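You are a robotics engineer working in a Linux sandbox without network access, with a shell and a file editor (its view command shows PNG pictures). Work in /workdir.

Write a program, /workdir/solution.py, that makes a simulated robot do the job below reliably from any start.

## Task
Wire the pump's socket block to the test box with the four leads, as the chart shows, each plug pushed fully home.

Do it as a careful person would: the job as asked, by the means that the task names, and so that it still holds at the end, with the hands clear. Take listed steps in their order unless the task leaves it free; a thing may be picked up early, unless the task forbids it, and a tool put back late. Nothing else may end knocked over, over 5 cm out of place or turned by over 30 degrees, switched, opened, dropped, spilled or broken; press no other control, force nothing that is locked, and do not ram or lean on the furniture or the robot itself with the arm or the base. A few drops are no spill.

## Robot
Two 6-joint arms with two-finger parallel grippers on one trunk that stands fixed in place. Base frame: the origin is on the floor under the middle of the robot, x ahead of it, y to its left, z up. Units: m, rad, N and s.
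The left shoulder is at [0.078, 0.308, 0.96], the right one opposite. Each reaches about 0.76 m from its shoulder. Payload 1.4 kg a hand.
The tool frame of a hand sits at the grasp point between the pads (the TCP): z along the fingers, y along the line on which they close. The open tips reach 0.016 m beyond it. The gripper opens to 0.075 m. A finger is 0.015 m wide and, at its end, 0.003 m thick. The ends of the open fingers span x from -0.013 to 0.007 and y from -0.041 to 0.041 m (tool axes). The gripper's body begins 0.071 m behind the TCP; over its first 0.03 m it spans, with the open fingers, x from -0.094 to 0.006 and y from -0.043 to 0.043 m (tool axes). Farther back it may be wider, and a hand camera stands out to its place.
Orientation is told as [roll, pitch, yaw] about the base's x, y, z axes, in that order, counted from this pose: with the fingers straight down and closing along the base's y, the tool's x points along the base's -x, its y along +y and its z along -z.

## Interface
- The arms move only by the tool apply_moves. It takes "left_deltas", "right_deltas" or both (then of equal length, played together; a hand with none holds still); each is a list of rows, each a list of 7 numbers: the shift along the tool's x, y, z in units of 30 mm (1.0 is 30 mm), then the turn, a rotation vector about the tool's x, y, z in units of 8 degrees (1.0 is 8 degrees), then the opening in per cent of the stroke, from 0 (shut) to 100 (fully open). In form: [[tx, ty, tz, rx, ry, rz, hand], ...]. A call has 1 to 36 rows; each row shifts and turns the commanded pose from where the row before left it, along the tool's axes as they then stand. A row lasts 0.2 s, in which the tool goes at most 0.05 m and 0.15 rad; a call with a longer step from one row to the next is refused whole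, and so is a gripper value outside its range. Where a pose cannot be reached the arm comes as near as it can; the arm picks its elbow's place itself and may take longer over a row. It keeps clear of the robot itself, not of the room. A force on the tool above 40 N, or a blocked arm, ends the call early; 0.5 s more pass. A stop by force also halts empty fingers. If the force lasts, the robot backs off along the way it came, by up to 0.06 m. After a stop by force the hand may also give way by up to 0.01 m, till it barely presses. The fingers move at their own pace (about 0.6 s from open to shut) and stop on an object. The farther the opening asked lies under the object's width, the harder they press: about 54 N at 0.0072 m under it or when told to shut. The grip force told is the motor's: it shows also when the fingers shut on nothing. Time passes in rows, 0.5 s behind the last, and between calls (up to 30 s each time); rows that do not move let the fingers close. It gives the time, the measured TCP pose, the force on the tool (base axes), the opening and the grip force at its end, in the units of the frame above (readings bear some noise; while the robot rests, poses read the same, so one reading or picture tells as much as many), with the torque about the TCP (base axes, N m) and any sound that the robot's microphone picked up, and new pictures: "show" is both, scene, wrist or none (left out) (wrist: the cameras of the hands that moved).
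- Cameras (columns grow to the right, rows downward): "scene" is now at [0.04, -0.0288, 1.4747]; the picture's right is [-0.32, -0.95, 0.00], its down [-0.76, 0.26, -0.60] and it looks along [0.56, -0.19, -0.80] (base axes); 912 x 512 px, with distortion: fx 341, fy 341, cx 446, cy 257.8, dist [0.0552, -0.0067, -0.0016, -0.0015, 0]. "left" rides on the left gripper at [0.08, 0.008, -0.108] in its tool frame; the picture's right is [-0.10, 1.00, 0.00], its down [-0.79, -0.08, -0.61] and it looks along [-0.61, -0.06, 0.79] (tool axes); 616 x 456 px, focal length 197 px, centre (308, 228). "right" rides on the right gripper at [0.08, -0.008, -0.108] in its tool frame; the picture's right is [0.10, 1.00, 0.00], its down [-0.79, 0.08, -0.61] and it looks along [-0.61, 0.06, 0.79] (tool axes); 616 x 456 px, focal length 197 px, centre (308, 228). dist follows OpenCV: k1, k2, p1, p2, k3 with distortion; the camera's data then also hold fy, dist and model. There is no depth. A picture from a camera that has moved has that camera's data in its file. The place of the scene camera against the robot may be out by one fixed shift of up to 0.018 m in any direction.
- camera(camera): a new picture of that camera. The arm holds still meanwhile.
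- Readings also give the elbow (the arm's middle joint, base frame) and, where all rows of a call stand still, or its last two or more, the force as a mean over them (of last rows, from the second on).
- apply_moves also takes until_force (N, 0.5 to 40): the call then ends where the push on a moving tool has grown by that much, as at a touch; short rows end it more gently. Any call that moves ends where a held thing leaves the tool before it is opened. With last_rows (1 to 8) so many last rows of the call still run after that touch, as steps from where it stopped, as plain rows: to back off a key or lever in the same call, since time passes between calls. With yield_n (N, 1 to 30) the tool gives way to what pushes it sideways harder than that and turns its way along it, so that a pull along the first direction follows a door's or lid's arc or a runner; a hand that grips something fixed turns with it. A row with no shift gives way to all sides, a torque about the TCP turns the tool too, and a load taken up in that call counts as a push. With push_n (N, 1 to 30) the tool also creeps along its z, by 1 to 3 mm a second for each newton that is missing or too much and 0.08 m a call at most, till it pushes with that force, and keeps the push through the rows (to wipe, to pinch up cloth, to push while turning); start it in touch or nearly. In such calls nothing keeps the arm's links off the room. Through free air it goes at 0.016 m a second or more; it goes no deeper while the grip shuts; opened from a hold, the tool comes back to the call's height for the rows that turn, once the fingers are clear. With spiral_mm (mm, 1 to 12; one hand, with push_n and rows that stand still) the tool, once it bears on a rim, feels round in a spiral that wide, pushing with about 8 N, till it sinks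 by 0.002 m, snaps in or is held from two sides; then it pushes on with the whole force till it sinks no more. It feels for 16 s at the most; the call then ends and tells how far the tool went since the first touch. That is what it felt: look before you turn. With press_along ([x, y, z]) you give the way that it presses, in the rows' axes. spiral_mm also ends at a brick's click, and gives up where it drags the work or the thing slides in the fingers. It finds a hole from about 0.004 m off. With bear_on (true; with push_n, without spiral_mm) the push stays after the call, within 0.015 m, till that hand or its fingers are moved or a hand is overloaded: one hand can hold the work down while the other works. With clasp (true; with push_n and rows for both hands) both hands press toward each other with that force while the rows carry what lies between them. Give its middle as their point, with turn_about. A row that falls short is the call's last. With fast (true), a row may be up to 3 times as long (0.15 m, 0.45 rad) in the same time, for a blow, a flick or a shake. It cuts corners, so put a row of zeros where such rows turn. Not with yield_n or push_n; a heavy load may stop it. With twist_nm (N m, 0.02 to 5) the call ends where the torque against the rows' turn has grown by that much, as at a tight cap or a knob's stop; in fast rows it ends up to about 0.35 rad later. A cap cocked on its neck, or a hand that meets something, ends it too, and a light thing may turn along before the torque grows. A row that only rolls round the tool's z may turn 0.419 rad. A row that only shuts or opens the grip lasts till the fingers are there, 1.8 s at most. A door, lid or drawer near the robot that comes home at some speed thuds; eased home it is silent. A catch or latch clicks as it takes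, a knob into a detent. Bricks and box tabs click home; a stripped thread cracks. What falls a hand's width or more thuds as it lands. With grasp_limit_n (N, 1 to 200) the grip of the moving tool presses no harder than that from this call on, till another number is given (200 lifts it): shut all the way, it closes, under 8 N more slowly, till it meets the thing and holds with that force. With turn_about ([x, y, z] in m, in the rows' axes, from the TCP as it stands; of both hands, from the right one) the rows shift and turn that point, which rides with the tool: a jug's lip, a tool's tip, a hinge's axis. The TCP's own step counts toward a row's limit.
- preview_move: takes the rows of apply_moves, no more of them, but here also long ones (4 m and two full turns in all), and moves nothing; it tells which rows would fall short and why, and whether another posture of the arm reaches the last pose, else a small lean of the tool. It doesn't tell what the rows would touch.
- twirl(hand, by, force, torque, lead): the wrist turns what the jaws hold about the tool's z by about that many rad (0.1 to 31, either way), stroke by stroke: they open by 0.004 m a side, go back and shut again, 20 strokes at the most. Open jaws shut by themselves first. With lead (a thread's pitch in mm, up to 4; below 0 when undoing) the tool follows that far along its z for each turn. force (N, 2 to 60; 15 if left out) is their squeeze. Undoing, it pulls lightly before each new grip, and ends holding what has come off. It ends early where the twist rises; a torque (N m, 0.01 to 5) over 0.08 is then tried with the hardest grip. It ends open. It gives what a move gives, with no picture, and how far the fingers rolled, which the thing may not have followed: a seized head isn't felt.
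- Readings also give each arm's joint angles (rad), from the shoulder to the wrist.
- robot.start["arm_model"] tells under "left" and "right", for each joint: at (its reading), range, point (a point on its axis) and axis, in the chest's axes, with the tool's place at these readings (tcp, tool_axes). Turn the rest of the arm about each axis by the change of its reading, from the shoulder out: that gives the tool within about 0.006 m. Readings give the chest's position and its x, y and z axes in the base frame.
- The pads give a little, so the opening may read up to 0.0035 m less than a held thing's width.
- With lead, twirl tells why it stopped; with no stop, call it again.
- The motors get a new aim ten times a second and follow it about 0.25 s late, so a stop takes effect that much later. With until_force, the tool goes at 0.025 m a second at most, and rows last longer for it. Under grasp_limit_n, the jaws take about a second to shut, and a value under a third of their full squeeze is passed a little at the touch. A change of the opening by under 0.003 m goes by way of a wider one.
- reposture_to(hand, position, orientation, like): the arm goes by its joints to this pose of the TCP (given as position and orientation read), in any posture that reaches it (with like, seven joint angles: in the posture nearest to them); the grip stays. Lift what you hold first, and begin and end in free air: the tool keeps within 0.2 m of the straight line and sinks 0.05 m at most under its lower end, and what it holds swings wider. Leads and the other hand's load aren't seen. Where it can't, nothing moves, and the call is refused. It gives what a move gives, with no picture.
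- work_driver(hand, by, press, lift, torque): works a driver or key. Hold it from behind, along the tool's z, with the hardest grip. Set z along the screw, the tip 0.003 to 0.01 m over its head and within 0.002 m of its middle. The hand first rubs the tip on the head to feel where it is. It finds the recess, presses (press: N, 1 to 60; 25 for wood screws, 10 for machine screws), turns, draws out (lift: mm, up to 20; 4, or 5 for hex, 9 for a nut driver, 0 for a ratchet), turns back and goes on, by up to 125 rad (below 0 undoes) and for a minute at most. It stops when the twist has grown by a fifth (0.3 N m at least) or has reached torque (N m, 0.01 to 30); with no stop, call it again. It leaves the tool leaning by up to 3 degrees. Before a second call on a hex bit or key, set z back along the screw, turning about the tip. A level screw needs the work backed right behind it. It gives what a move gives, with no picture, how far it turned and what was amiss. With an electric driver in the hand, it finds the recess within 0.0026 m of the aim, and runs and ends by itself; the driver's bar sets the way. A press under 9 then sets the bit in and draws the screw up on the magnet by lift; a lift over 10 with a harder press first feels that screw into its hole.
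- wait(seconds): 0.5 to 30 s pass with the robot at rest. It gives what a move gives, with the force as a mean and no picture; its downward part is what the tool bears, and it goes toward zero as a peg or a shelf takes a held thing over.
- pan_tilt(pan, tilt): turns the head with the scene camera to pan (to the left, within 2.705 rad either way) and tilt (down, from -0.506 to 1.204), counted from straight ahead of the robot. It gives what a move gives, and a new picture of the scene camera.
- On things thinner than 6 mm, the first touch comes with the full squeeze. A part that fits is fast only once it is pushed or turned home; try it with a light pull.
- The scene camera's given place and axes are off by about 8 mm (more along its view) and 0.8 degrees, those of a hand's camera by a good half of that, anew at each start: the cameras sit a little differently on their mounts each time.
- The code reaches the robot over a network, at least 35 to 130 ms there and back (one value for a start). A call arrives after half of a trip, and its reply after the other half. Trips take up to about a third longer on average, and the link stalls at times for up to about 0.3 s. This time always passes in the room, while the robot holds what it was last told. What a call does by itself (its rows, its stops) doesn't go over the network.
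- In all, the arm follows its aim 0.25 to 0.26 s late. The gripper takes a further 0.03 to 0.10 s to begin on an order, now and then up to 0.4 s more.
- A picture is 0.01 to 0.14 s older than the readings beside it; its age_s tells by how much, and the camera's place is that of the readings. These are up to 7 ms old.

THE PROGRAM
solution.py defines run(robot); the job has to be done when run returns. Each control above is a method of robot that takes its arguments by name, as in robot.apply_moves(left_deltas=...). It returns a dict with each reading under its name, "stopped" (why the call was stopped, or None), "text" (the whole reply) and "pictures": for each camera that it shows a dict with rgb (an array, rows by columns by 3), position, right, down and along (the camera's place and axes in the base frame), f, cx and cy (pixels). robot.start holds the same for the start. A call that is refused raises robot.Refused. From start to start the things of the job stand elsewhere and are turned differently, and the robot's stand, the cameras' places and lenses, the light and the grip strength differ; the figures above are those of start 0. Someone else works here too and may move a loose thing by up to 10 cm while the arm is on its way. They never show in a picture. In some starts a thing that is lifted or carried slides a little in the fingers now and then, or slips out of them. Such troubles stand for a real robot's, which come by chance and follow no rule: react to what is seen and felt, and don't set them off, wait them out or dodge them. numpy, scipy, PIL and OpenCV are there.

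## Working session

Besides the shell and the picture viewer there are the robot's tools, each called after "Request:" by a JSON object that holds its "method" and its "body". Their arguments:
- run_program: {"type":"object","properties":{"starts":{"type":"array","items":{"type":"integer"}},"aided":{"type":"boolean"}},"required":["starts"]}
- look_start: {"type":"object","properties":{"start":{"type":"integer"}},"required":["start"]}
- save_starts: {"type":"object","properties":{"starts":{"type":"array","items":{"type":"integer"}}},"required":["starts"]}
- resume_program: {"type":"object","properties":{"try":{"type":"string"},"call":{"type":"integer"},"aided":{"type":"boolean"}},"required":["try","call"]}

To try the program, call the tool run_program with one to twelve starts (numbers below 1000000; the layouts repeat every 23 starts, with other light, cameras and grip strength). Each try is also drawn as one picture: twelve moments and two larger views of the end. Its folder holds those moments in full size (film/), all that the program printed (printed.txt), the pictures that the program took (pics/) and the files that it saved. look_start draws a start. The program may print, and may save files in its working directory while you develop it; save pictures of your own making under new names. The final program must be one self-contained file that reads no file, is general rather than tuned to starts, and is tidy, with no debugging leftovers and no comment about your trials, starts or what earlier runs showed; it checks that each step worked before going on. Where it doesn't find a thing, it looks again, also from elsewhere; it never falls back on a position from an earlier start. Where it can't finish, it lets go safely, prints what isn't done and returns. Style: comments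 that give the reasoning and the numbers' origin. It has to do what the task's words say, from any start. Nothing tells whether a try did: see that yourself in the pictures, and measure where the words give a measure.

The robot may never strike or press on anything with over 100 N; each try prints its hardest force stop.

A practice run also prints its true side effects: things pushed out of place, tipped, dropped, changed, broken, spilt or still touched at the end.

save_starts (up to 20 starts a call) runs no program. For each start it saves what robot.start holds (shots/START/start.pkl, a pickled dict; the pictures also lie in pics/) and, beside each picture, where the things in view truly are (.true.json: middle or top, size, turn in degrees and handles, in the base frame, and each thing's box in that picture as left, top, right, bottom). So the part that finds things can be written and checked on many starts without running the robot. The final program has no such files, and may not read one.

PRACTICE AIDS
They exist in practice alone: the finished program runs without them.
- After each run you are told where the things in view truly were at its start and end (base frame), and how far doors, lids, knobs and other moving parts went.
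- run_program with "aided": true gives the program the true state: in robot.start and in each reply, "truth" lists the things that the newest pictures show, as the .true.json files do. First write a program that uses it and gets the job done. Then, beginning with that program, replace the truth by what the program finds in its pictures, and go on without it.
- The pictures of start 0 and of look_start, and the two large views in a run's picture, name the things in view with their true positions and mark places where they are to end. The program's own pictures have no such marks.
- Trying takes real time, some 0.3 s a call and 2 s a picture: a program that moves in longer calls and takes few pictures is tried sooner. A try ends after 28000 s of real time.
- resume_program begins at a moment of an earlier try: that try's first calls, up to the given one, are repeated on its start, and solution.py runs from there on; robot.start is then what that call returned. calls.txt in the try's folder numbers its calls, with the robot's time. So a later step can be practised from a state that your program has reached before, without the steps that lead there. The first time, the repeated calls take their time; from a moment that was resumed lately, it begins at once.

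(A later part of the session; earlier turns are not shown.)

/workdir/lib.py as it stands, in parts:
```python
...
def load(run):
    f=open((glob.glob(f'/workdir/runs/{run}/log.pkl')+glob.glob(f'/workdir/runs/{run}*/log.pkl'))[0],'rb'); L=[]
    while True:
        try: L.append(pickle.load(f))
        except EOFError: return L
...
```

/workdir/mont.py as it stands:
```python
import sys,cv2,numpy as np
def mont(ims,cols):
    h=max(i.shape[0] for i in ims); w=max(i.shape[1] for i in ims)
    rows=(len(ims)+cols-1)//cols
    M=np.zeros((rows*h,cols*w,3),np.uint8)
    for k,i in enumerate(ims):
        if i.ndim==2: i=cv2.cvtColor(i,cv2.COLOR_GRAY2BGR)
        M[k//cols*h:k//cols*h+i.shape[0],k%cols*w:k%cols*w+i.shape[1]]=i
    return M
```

```bash
cd /workdir; for s in 31 32 34 35 36 37 38 39 40 42 43 44; do echo "-- $s"; grep -e EMULATED -e 'PUT BACK' -e SNAG -e '== again' -e 'PARK' -e 'pop' -e thud -e '!' runs/024_start$s/notes.txt | grep -v -e "snap" -e 'was blocked' | sed "s/\['send.*\]//" | cut -c1-110; done; grep -B14 -A6 'passed its limit' runs/024_start34/notes.txt | cut -c1-220; cat > t54.py <<'E'
# history of seated plugs' depth
from lib import *
for d in sorted(sum([glob.glob(f'runs/{a}*') for a in sys.argv[1:]],[])):
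    L=load(d[5:]); H={}
    for i,(n,kw,r) in enumerate(L):
        for t in r.get('truth') or []:
            c=t['centre']
            if t['name'].endswith('plug') and c[0]>.4795 and c[0]<.486 and abs(c[2]-.785)<.003:
                k=(t['name'][:-5],round(c[1]*200)/200); v=round(c[0]*1000)
                if k not in H or H[k][-1][1]!=v: H.setdefault(k,[]).append((i,v))
    print(d[5:],{k:v for k,v in H.items() if v[-1][1]<483})
E
python3 t54.py 022 023 024 | cut -c1-400
```

```text
-- 31
261   EMULATED DROP row 21 of 24  (-87,-506,52 h-0)
262       ! ['heard: thud']
307    SNAG
367    SNAG
385    SNAG
468   EMULATED DROP row 7 of 13  (-91,96,49 h0)
-- 32
282   EMULATED DROP row 6 of 14  (-90,95,48 h0)
321   EMULATED DROP row 6 of 24  (-87,53,42 h-70)
-- 34
77   EMULATED DROP row 1 of 6  (148,98,-26 h3)
181   EMULATED DROP row 1 of 2  (-45,-372,16 h1)
297       ! ['stopped in row 1 (right hand): the force on the tool passed its limit at 40 N (the readings are 
-- 35
263   EMULATED DROP row 1 of 5  (-91,-45,47 h0)
311    PUT BACK
370   EMULATED DROP row 2 of 4  (-46,-46,16 h0)
-- 36
155   EMULATED DROP row 1 of 4  (-87,-294,46 h0)
156       ! ['heard: thud']
362   EMULATED DROP row 0 of 16  (110,197,24 h33)
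-- 37
98   EMULATED DROP row 2 of 6  (-26,66,-27 h-35)
122   EMULATED DROP row 2 of 3  (-60,-2,18 h-1)
-- 38
240   EMULATED DROP row 14 of 19  (-38,-306,119 h-1)
241       ! ['heard: thud']
266   EMULATED DROP row 1 of 3  (-75,-135,21 h0)
-- 39
337   EMULATED DROP row 2 of 5  (-89,-89,51 h0)
386 == again V 0.003
484   EMULATED DROP row 0 of 13  (24,-648,17 h-22)
-- 40
122   EMULATED DROP row 5 of 13  (72,-537,23 h-21)
319   EMULATED DROP row 1 of 2  (-41,-212,17 h1)
-- 42
202   EMULATED DROP row 4 of 5  (-94,-377,49 h-0)
203       ! ['heard: thud']
374   EMULATED DROP row 2 of 3  (-62,-247,18 h-0)
575       ! ['heard: thud']
-- 43
291   EMULATED DROP row 5 of 6  (-23,-546,-26 h-32)
333   EMULATED DROP row 10 of 13  (-100,-213,62 h-0)
334       ! ['heard: thud']
-- 44
269   EMULATED DROP row 2 of 3  (-59,-131,22 h0)
328 == again Z 0.003
414   EMULATED DROP row 1 of 2  (-43,-254,18 h0)
492 == again N 0.003
268    near pos [-147.  -389.9  -12. ] cmd-pos [-2.4 -0.5  2.8  0.4 -0.   1. ] goal-pos [ 0.6 -1.4  3.  -0.  -0.2 -0.3] F [ 2.7  2.4 -0.1] w 0.0216 sq 0.1
270    down pos [-148.  -390.5  -25.9] cmd-pos [ -7.3  -2.7 -11.5  -0.2   1.4   0.9] goal-pos [ 1.7 -0.8  0.8  0.3 -0.6 -0.5] F [-2.3 -0.7  9.9] w 0.0216 sq 0.0
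271    pinched pos [-146.9 -390.9  -25.8] cmd-pos [ -8.5  -2.3 -11.5  -0.1   1.8   0.8]  F [-0.7 -0.6 11.1] w 0.0017 sq 54.0
280    dragged pos [-138.8 -497.4  -22.2] cmd-pos [-4.7 -1.  -3.6  0.2  0.8  0.8]  F [-0.2  1.1  2.8] w 0.0015 sq 54.4
283 == yellow Z
285 view right (-100,-455,140 h-0)
286    seen yellow (-83,-425,-38 h30) 0.77 38 doubt 0.0
286    seen yellow (-150,-536,-38 h-76) 0.34 19 doubt 8.2
286    orders [0.] [0.] []
286    truth (-0,-376,0 h-180 t90) (-72,-422,-38 h-149 t90)
286   do fit_plug 0.00 right ['(-83,-425,-38 h30)', '(-92,-430,-26 h30)']
289    hover (-86,-425,-38 h32) 0.89 truth (-0,-376,0 h-180 t90) (-72,-422,-38 h-149 t90)
294    near pos [ -95.8 -431.4  -11.2] cmd-pos [-0.7  5.7  6.9  1.  -0.5  1.3] goal-pos [ 1.6  0.9  1.4  0.1 -0.2  0.5] F [ 2.3 -0.5 -2.6] w 0.0256 sq 0.1
296    down pos [ -96.8 -431.2  -26.5] cmd-pos [-6.6  4.  -9.5  0.5  1.4  1.2] goal-pos [ 2.7  0.7  0.7  0.  -0.3  0.4] F [-5.7 -2.9 13.5] w 0.0256 sq 0.1
297       ! ['stopped in row 1 (right hand): the force on the tool passed its limit at 40 N (the readings are from after the stop); the commanded pose is now the me']
297    shut pos [ -95.2 -427.7  -26.4] cmd-pos [0. 0. 0. 0. 0. 0.]  F [ 0.5  0.3 -0.5] w 0.0177 sq 0.1
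300 == yellow Z
303 view right (-100,-455,140 h-0)
304    seen yellow (-80,-421,-38 h23) 0.78 38 doubt 0.0
304    seen yellow (-65,-427,-38 h109) 0.42 38 doubt 6.2
304    seen yellow (-151,-528,-38 h-75) 0.33 19 doubt 8.4
022_start1 {}
022_start10 {}
022_start11 {}
022_start12 {('red', -0.08): [(546, 482)], ('red', 0.09): [(796, 482)]}
022_start14 {}
022_start16 {}
022_start17 {}
022_start3 {}
022_start4 {}
022_start41 {}
022_start6 {}
022_start7 {}
023_start13 {('blue', 0.095): [(333, 483), (711, 482), (727, 483), (729, 482)]}
023_start15 {}
023_start20 {}
023_start21 {('red', 0.14): [(1321, 481), (1323, 483), (1326, 482)]}
023_start22 {}
023_start24 {('green', -0.21): [(214, 482)]}
023_start26 {}
023_start27 {}
023_start28 {}
023_start29 {}
023_start8 {('red', -0.08): [(549, 483), (646, 482)]}
023_start9 {}
024_start31 {('yellow', -0.24): [(234, 483), (384, 482)]}
024_start32 {}
024_start34 {}
024_start35 {('red', 0.09): [(425, 481), (427, 482)]}
024_start36 {}
024_start37 {}
024_start38 {}
024_start39 {}
024_start40 {}
024_start42 {('green', -0.26): [(173, 481)]}
024_start43 {}
024_start44 {}
```

```bash
cd /workdir; ls; wc -l src/*
```

```text
build.sh
dev.py
devlib.py
exp1.py
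exp10.py
exp11.py
exp12.py
exp13.py
exp2.py
exp3.py
exp4.py
exp5.py
exp6.py
exp7.py
exp8.py
exp9.py
exp_head.py
kin.py
lib.py
main.py
main_drop.py
mont.py
nn.sh
pics
runs
shots
show.py
solution.py
src
src_021
src_022
src_023
src_024
src_old
start0
t1.py
t10.py
t11.py
t12.py
t13.py
t14.py
t15.py
t16.py
t17.py
t18.py
t19.py
t2.py
t20.py
t21.py
t22.py
t23.py
t24.py
t25.py
t26.py
t27.py
t28.py
t29.py
t3.py
t30.py
t31.py
t32.py
t33.py
t34.py
t35.py
t36.py
t37.py
t38.py
t39.py
t4.py
t40.py
t41.py
t42.py
t43.py
t44.py
t45.py
t46.py
t47.py
t48.py
t49.py
t5.py
t50.py
t51.py
t52.py
t53.py
t54.py
t6.py
t7.py
t8.py
t9.py
tr.py
v
  110 src/a_geom.py
  165 src/b_panel.py
   48 src/b_room.py
  298 src/c_arm.py
  189 src/c_leads.py
  224 src/d_plan.py
  441 src/e_job.py
 1475 total
```

```bash
cd /workdir; cat src/e_job.py | sed -n 1,520p
```

```text
# ---------------------------------------------------------------- the job
# Hand poses of the left arm, mirrored for the right: x, y from the middle, z (m), heading, tilt, roll (deg).
MOUNT_VIEW = (-0.15, 0.14, 0.04, 0, 8, 0)  # shows the fingertips against the bare bench
PANEL_VIEWS = [(-0.14, 0.10, 0.10, 0, 25, 0), (-0.11, 0.02, 0.05, 10, 20, -25), (-0.07, 0.01, 0.03, 0, 45, -20),
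               (-0.07, 0.13, 0.03, 0, 45, 0), (-0.08, 0.20, 0.05, -5, 40, 20), (-0.05, 0.22, 0.17, -10, 20, 0),
               (-0.12, 0.27, 0.10, -25, 25, 0), (-0.05, 0.30, 0.05, -30, 44, 0)]
BENCH_VIEWS = [(-0.02, 0.38, 0.20, 0, 18, 0), (-0.10, 0.25, 0.14, 0, 8, 0), (-0.11, 0.04, 0.12, 0, 8, -10),
               (-0.10, 0.48, 0.16, 0, 8, 0), (0.02, 0.52, 0.18, 10, 22, 0), (0.06, 0.40, 0.13, -35, 20, 0)]
SOCKET_VIEW = (-0.07, 0.12, 0.07, 0, 15, 0)
HOVER = 0.06  # from this high the hand's camera has a good look at what the fingers are to take
FACE = 0.004  # x of the pin's tip when it touches a ring; home is 13.6 mm farther in
CABLE_GRIP = 0.0012  # shut no farther, the pads hold the thin cable without squeezing it out below
CARGO = np.c_[carry(HELD, [[0, 0, 0], [0.015, 0, 0], [0.03, 0, 0]]), [PLUG_RADIUS] * 3]


def raised(hand, height):
    """The hand lifted within the plane between its fingers, so that they pass what lies there."""
    return shifted(hand, *(height * unit(UP - hand[2, 1] * hand[:3, 1])))


class Job:
    def __init__(self, robot):
        self.robot, self.faces = robot, Faces()
        self.arms = [Arm(robot, "left"), Arm(robot, "right")]
        self.arms[0].other, self.arms[1].other = self.arms[::-1]
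        self.panel = self.active = None
        self.home = {}  # the sockets whose plug is known to be home, with the count of pops heard by then
        self.tried = []  # what has been tried, and where
        self.hints = {}  # where a lead's loose plug was left, to look there first

    # ---- getting about
    def spot(self, arm, x, y, z, heading, tilt, roll):
        return frame(hand_axes(arm.sign * rad(heading), rad(tilt), arm.sign * rad(roll)), [x, MIDDLE + arm.sign * y, z])

    def solids(self):
        """Boxes round the fixed things, the trunk, and the plugs that are in with their drooping cables."""
        x, y = inv(self.panel)[:2, 3]
        boxes = [*FIXTURES, [-1, x + 0.17, y - 0.36, y + 0.36, 0.2]]
        for y in (seat(socket)[1, 3] for socket in self.faces.filled):
            boxes += [[-0.046, 0.0, y - 0.008, y + 0.008, 0.008], [-0.09, 0.0, y - 0.012, y + 0.012, -0.005]]
        return np.array(boxes)

    def obstacles(self):
        """What a free move stays clear of: also the leads on the bench."""
        return np.array([*self.solids(), [BENCH_EDGE, 0.5, -1, 1, BENCH + 0.015]])

    def park(self, arm):
        rest = arm.base @ frame(hand_axes(0, rad(15)), [0.30, arm.sign * 0.5, 1.0])
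        return any(arm.travel(rest, self.obstacles()) for _ in range(2))

    def go(self, arm, goal, opening=STROKE):
        """Takes an empty hand to a pose, with the other one out of its way."""
        if self.active not in (None, arm) and not self.park(self.active):
            note("PARK FAILED")
            return False
        self.active, arm.opening, arm.trim = arm, opening, np.eye(4)
        return arm.travel(goal, self.obstacles())

    def sight(self, view):
        return Sight(view, [seat(socket) for socket in self.faces.filled])

    def align(self, arm):
        """Takes a picture near the panel, and trims the arm's poses to agree with it."""
        view = arm.look()
        pose, model, _ = self.faces.locate(view, view.pose, 0.004, 0.01)
        note("      align", len(model), gap(view.pose, pose) * K6)
        if len(model) >= 5:
            arm.trim, view.pose = pose @ inv(view.pose) @ arm.trim, pose
        return view

    # ---- finding the panel and the arms' errors
    def find_panel(self):
        """Finds the panel with the head's camera, which looks about if the first picture doesn't show it."""
        panel, match = self.faces.search(View(self.robot.start["pictures"]["scene"]))
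        for pan in (0.0, -0.3, 0.3):
            if match < 0.5:
                panel, match = self.faces.search(View(self.robot.pan_tilt(pan=pan, tilt=0.9)["pictures"]["scene"]))
        note("match %.2f" % match)
        if match >= 0.5:
            self.panel = panel
            for arm in self.arms:
                arm.base = inv(panel)
        return match >= 0.5

    def calibrate(self, arm):
        """Shows the panel to a hand's camera from many postures, and fits the arm's errors to that."""
        base, mount = inv(self.panel), arm.mount
        arm.base = base
        for _ in range(2):
            for place in PANEL_VIEWS:
                # The head's camera may misjudge the distance by 4 cm, so the near views wait for a far one.
                if (arm.sightings or place[0] < -0.1) and self.go(arm, self.spot(arm, *place)):
                    view = arm.look()
                    for nearer in (0.0, 0.025, -0.025, 0.05, -0.05):
                        _, model, seen = self.faces.locate(view, shifted(view.pose, x=nearer), 0.03, 0.06)
                        if len(model) >= 9:
                            arm.sightings.append((arm.angles, view, model, seen))
                            arm.calibrate(base, mount)
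                            break
            if len(arm.sightings) >= 6 and self.go(arm, self.spot(arm, *MOUNT_VIEW)):
                arm.calibrate(base, arm.find_mount(arm.look(), mount))
                note(arm.side, "n %d" % len(arm.sightings), arm.fitted * 1000, gap(mount, arm.mount) * K6)
                self.panel = frame(turn([0, 0, -heading_of(arm.base)]), [*inv(arm.base)[:2, 3], SOCKET_Z])
                return True
        return False

    def find_covered(self, arm):
        """The leads on an arm's side that should wait, as a later one lies on them and would be hooked and towed."""
        if not self.go(arm, self.spot(arm, *BENCH_VIEWS[0])):
            return set()
        sight = self.sight(arm.look())
        note("covering", ["%s-%s %.0f" % (colour, later, sight.covering(colour, later)) for colour, later in combinations(CHART, 2)])
        return {colour for colour, later in combinations(CHART, 2) if sight.covering(colour, later) > 15}

    # ---- choosing
    def roll_for(self, arm, socket):
        """The least roll about the plug with which an arm reaches a socket with its elbow bent enough to push.

        Beside a plug that is in, there is room for 35 degrees.
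        """
        beside = any(0 < arm.sign * (SOCKETS[socket] - SOCKETS[other]) < 90 for other in self.faces.filled)
        for roll in -arm.sign * rad([0, 10, 20, 30, 35] + ([] if beside else [45, 55, 65])):
            if arm.posture(seat(socket, roll) @ inv(HELD), 0.95) is not None:
                return roll
        return None

    def regret(self, kind, pose):
        """What has been tried at a place costs more each time."""
        return sum(1.5 for tried, place in self.tried
                   if tried == kind and norm(place[:2, 3] - pose[:2, 3]) < 0.015 and abs(place[:3, 0] @ pose[:3, 0]) > 0.85)

    def choose(self, colour, socket):
        """Looks for a lead from one place after another, till there is something promising to do."""
        hint = self.hints.pop(colour, [0.1, MIDDLE + (0.38 if colour in ("green", "blue") else -0.38)])
        views = [(arm, self.spot(arm, *place)) for place in BENCH_VIEWS for arm in self.arms]
        # The other arm's views come last, as changing arms takes time.
        views.sort(key=lambda item: norm(item[1][:2, 3] - hint) + 0.3 * (item[0].sign * (hint[1] - MIDDLE) < 0))
        options = []
        for count, (arm, pose) in enumerate(views):
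            if self.go(arm, pose):
                note("view", arm.side, pp(pose))
                options += Outlook(self, self.sight(arm.look()), colour, socket).options()
                note("   truth", tp(colour))
            if any(option[0] < 1.0 + 0.7 * count for option in options):
                break
        return cheapest(options)

    # ---- handling
    def pinch(self, arm, hand, opening):
        """Sets the fingertips down on the bench and shuts them. Sideways they would wedge there, so they aim first."""
        if not arm.settle(shifted(hand, z=0.016), [0.003, 0.002, 0.004]):
            return False
        st(arm, "   near", shifted(hand, z=0.016))
        arm.move(shifted(arm.pose, z=hand[2, 3] - 0.004 - arm.pose[2, 3]), pace=0.004)
        st(arm, "   down", hand)
        return arm.pose[2, 3] < hand[2, 3] + 0.005 and arm.grip(opening)  # any higher, something is in the way

    def let_go(self, arm, opening):
        arm.grip(opening)
        arm.cargo = np.zeros((0, 4))
        arm.move(raised(arm.pose, 0.045))

    def drag(self, arm, colour, piece, hand, goal):
        """Pinches a piece of a lead and drags it to a better place."""
        self.tried.append(("pinch", piece))
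        self.hints[colour], opening = piece[:2, 3], opening_for(piece, hand)
        if not self.go(arm, shifted(hand, z=HOVER), opening):
            return
        # The camera now looks along the lead, so it tells the side even of a piece that is off the bench.
        aside = self.sight(arm.look()).beside(colour, piece)
        note("   aside", aside)
        if aside is None:
            return
        hand = shifted(hand, *aside * piece[:3, 1])
        if clearances(hand, hand_balls(opening), self.solids()).min() < 0.003:
            return
        shut = self.pinch(arm, hand, CABLE_GRIP)
        st(arm, "   pinched")
        if shut and (arm.width < 0.005 if is_cable(piece) else self.holds(arm)):
            for pose in between(shifted(arm.pose, z=lift_for(piece)), [shifted(goal, z=lift_for(piece))], 0.04):
                # The arm gives 15 mm under some 6 N: then the cable is caught, and more could pull a plug out.
                if not arm.move(shifted(arm.pose, z=pose[2, 3] - arm.pose[2, 3]), pose) or norm(gap(arm.pose, pose)[:3]) > 0.015:
                    note("   SNAG")
                    break
            arm.move(shifted(arm.pose, z=goal[2, 3] + 0.004 - arm.pose[2, 3]))
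            self.hints[colour] = arm.pose[:2, 3] + [0.08, 0]
        st(arm, "   dragged")
        self.let_go(arm, CABLE_OPENING if is_cable(piece) else PLUG_OPENING)

    def fit_plug(self, arm, colour, socket, plug, hand, afar):
        """Takes a plug and pushes it home, or else puts it back."""
        self.tried.append(("take", plug))
        self.hints[colour] = plug[:2, 3]
        if not self.pick(arm, colour, plug, hand, afar):
            return
        place, roll = arm.pose, self.roll_for(arm, socket)
        stage = frame(hand_axes(0, TILT, roll), [STAGE, seat(socket)[1, 3], 0.05])
        if arm.move(shifted(place, z=0.05)) and self.carry(arm, stage) and self.insert(arm, colour, socket, roll):
            self.faces.filled[socket] = colour
            self.let_go(arm, PLUG_OPENING)
            if socket not in self.home:  # held at an angle it may jam; a fresh grip lines up with it
                self.press_again(socket, 0.003)
        elif self.holds(arm):
            self.put_back(arm, place)
        else:
            note("   LOST")
            self.hints[colour] = arm.pose[:2, 3]
            self.let_go(arm, PLUG_OPENING)

    def pick(self, arm, colour, plug, hand, afar):
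        """Takes a plug from the bench, and tells whether it is held. afar is the sight that showed it."""
        if not self.go(arm, shifted(hand, z=HOVER), PLUG_OPENING):
            return False
        # The plug may have been moved meanwhile, and from here the arm's own errors cancel.
        sight = self.sight(arm.look())
        agreement, found = sight.refit(colour, plug)
        if agreement < 0.55:  # if it is propped up, it is nearer along the first line of sight
            fits = [sight.refit(colour, afar.refit(colour, plug, pitch)[1], pitch) for pitch in rad([20, 28, 36])]
            agreement, found = max(fits, key=lambda fit: fit[0])
        note("   hover", pp(found), "%.2f" % agreement, "truth", tp(colour))
        if agreement < 0.55:
            self.tried.append(("look", plug))
            return False
        plug = found
        way = cheapest(grasps(sight, plug, [arm], self.solids()))
        if way is None:
            return False
        arm.opening = opening_for(plug, way[2])
        shut = self.pinch(arm, way[2], 0.0)
        st(arm, "   shut")
        if not (shut and self.holds(arm)):
            self.let_go(arm, PLUG_OPENING)
            return False
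        arm.cargo = CARGO
        arm.ahead = np.clip(carry(inv(arm.pose @ HELD), plug[:3, 3])[0], -0.008, 0.008)
        return True

    def holds(self, arm):
        """Whether there is a barrel between the fingers, and no more: the pads give, so 14 mm reads as 12."""
        return 0.0095 < arm.width < 0.0138

    def carry(self, arm, goal):
        """Brings a plug to goal round the corner of the boxes, so that its cable doesn't fall over them."""
        ways, beside = [goal], max(arm.pose, goal, key=lambda pose: abs(pose[1, 3] - MIDDLE))
        if beside[0, 3] > -0.06 and abs(beside[1, 3] - MIDDLE) > 0.25:
            ways.insert(0, frame(hand_axes(0, TILT), [STAGE, np.clip(beside[1, 3], MIDDLE - 0.3, MIDDLE + 0.3), 0.05]))
        done = all(self.holds(arm) and arm.travel(way, self.obstacles(), 0.025) for way in ways)
        st(arm, "   carried %s" % done)
        return done and self.holds(arm)

    def put_back(self, arm, place):
        """Lays a plug down where it was taken or, if there is no way back, in front of where it is."""
        note("   PUT BACK")
        if arm.pose[0, 3] > STAGE + 0.01 and abs(arm.pose[1, 3] - MIDDLE) < 0.245:
            arm.move(shifted(arm.pose, x=-0.03), shifted(arm.pose, x=STAGE - arm.pose[0, 3], z=0.05 - arm.pose[2, 3]))
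        arm.trim = np.eye(4)
        if not self.carry(arm, shifted(place, z=0.05)):
            place = frame(hand_axes(heading_of(arm.pose), TILT), [*arm.pose[:2, 3], place[2, 3]])
        if self.holds(arm) and arm.move(shifted(place, z=0.02)):
            arm.move(shifted(place, z=0.002), pace=0.004)
        self.let_go(arm, PLUG_OPENING)

    def insert(self, arm, colour, socket, roll):
        """Finds the hole by feel and pushes the plug home.

        The pin's place in the hand is least sure up and down. So it is set on the ring above the
        hole, and slides down under a light push till it drops in. Sideways the hole takes it from
        2.5 mm off; later tries search wider.
        """
        mouth = frame(turn([roll, 0, 0]), panel_point(SOCKETS[socket]) + [FACE, 0, 0])
        axes, tip, face = hand_axes(0, TILT, roll), carry(HELD, [PLUG_TIP + arm.ahead, 0, 0]), 0.0

        def at(*point):
            return frame(axes, carry(mouth, point) - axes @ tip)

        def where():
            return carry(inv(mouth) @ arm.pose, tip)

        def held(x):
            return HELD @ frame(turn([0, x[2], 0]), [arm.ahead + x[0], 0, x[1]])

        arm.move(at(-0.035, 0, 0.01))
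        for aside, span in ((0, 0.0045), (0, 0.008), (0.0025, 0.007), (-0.0025, 0.007)):
            # The plug may have slid or tipped in the fingers, so each try begins with a look at it.
            if not (self.holds(arm) and arm.move(at(face - 0.022, 0, 0.005))):
                return False
            sight = self.sight(self.align(arm))
            slip, agreement = sight.fit(colour, lambda x: arm.pose @ held(x), np.array([0.001, 0.002, 0.1]))
            note("   in hand", slip * [1000, 1000, 57.3], "%.2f" % agreement, "ahead %.1f" % (arm.ahead * 1000), "true", in_hand(arm, colour))
            trust = np.clip((agreement - 0.5) / 0.35, 0, 1)
            if abs(trust * slip[2]) > rad(15):
                return False
            span += min((1 - trust) * abs(slip[1] - PLUG_TIP * slip[2]), 0.003)
            axes = hand_axes(0, TILT + np.clip(trust * slip[2] - rad(3), 0, rad(7)), roll)
            tip = carry(held(trust * slip * [0, 1, 1]), [PLUG_TIP, 0, 0])

            arm.settle(at(face - 0.006, aside, span), [0.004, 0.0012, 0.0025])
            note("      before", where() * 1000)
            arm.move(at(face + 0.002, aside, span), pace=0.003)
            for _ in range(8):  # creep on till 2 N no longer move the pin
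                face = where()[0]
                arm.move(at(face + 0.001, aside, span), push=[2, 0, 0], at=tip)
                note("      creep", where() * 1000)
                if where()[0] < face + 0.001 or not self.holds(arm):
                    break
            self.align(arm)
            face = where()[0]
            note("   touch", where() * 1000, "true", in_hand(arm, colour))
            for _ in range(8 if self.holds(arm) else 0):  # slide down till it drops in, catches, or has passed the hole
                height = where()[2]
                arm.move(at(face, aside, height - 0.004), pace=0.001, push=mouth[:3, :3] @ [2, 0, -1.2], at=tip)
                note("      slide", where() * 1000)
                if where()[0] > face + 0.002 or where()[2] < -span or (height < span - 0.002 and where()[2] > height - 0.0005):
                    break
            if self.holds(arm):
                arm.move(at(*where()), push=[8, 0, 0], at=tip)
                self.align(arm)
            note("   8 N", where() * 1000, "true", in_hand(arm, colour))
            if self.holds(arm) and where()[0] > face + 0.002 and norm(where()[1:]) < 0.011:
                snapped = self.press(arm, socket, axes, tip)
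                note("   pressed", (where() - [face, 0, 0]) * 1000, snapped)
                if snapped or where()[0] > face + 0.006:
                    return True
        return False

    def press(self, arm, socket, axes, tip):
        """Pushes till the plug is heard to snap in, which takes 14 to 20 N, once more for its last 2 mm, and eases off."""
        snaps = arm.heard.count("snap")
        for force in (17, 20, 22, 24, 24):
            caught = arm.heard.count("snap") > snaps
            if self.holds(arm):
                arm.move(frame(axes, arm.pose[:3, 3] + [0.001, 0, 0]), push=[20 if caught else force, 0, 0], at=tip)
                st(arm, "   f %d" % force)
            if caught:
                break
        arm.move(frame(axes, arm.pose[:3, 3]))
        self.align(arm)
        if arm.heard.count("snap") > snaps:
            self.home[socket] = self.pops()
        return arm.heard.count("snap") > snaps

    # ---- checking
    def pops(self):
        """How often a plug has been heard to come out of its catch."""
        return sum(arm.heard.count("pop") for arm in self.arms)

    def standing_out(self, sight, socket):
        """How well a plug shows in a socket, and how far from home; that is good to some 5 mm."""
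        out, agreement = sight.fit(self.faces.filled[socket], lambda x: seat(socket, out=x[0]), np.array([0.005]))
        note("   seated", socket, out * 1000, "%.2f" % agreement, "truth", tp(self.faces.filled[socket]))
        return agreement, out[0]

    def press_again(self, socket, out):
        """Takes a plug that is in its socket afresh and presses it. If it looks home and doesn't give, it is home."""
        note("== again", socket, out)
        for arm in sorted(self.arms, key=lambda arm: -arm.sign * (seat(socket)[1, 3] - MIDDLE)):
            roll = self.roll_for(arm, socket)
            if roll is not None:
                hand = seat(socket, roll, max(out - 0.002, 0)) @ inv(HELD)
                if self.go(arm, raised(hand, 0.045), PLUG_OPENING):
                    self.align(arm)
                    if arm.settle(raised(hand, 0.02), [0.002, 0.0015, 0.004]) and arm.move(hand, pace=0.004) and arm.grip(0.0):
                        before, held = arm.pose[0, 3], self.holds(arm)
                        self.press(arm, socket, hand[:3, :3], carry(HELD, [PLUG_TIP, 0, 0]))
                        st(arm, "   again %.1f" % (1000 * (arm.pose[0, 3] - before)))
                        if held and out < 0.006 and arm.pose[0, 3] < before + 0.002:
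                            self.home[socket] = self.pops()
                    self.let_go(arm, PLUG_OPENING)
                return

    def inspect(self):
        """Looks at the plugs from both sides. One that is gone is forgotten; one that may not be home is pressed again."""
        sights = [self.sight(self.align(arm)) for arm in self.arms[::-1] if self.go(arm, self.spot(arm, *SOCKET_VIEW))]
        for socket in list(self.faces.filled) if sights else []:
            outs = [out for agreement, out in (self.standing_out(sight, socket) for sight in sights) if agreement > 0.5]
            sure = self.home.get(socket) == self.pops()
            if not outs and not sure:
                del self.faces.filled[socket]
            elif outs and (not sure or min(outs) > 0.007):
                self.home.pop(socket, None)
                self.press_again(socket, np.mean(outs))

    def undone(self):
        return [(colour, socket) for colour in CHART for socket in CHART[colour] if self.home.get(socket) != self.pops()]

    def wire(self, colour, socket):
        """Works on a lead till a plug of it is in that socket, or nothing more comes to mind."""
        for _ in range(10):
            if socket in self.faces.filled:
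                return True
            note("==", colour, socket)
            option = self.choose(colour, socket)
            if option is None:
                break
            _, action, arguments = option
            note("  do", action.__name__, "%.2f" % option[0], arguments[0].side, [pp(x) for x in arguments if isinstance(x, np.ndarray)])
            action(*arguments)
        return socket in self.faces.filled

    def work(self):
        if not self.find_panel():
            print("The socket panel was not found.")
            return
        for arm in self.arms:
            self.park(arm)
        covered = set()
        for arm in self.arms[::-1]:
            if not self.calibrate(arm):
                print(f"The {arm.side} hand's camera did not get a good enough look at the panel.")
                return
            covered |= self.find_covered(arm)
        for _ in range(3):
            for colour in sorted(CHART, key=lambda colour: colour in covered):
                all(self.wire(colour, socket) for socket in CHART[colour])
            self.inspect()
            if not self.undone():
                break

    def withdraw(self):
        """Lays down whatever is still held, and takes the hands clear."""
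        for arm in sorted(self.arms, key=lambda arm: arm is not self.active) if self.panel is not None else []:
            if len(arm.cargo):
                self.put_back(arm, grasp_of(lying(STAGE, arm.pose[1, 3], 0)))
            elif arm.width < CABLE_OPENING / 2:
                self.let_go(arm, PLUG_OPENING)
            self.park(arm)


def run(robot):
    job = Job(robot)
    try:
        job.work()
    except robot.Refused as refusal:
        print("The robot refused a move:", refusal)
    job.withdraw()
    for colour, socket in job.undone():
        print(f"Not done: the {colour} lead is not known to be home in {socket}.")
    if not job.undone():
        print("All four leads are wired as the chart shows, and their plugs are home.")
```

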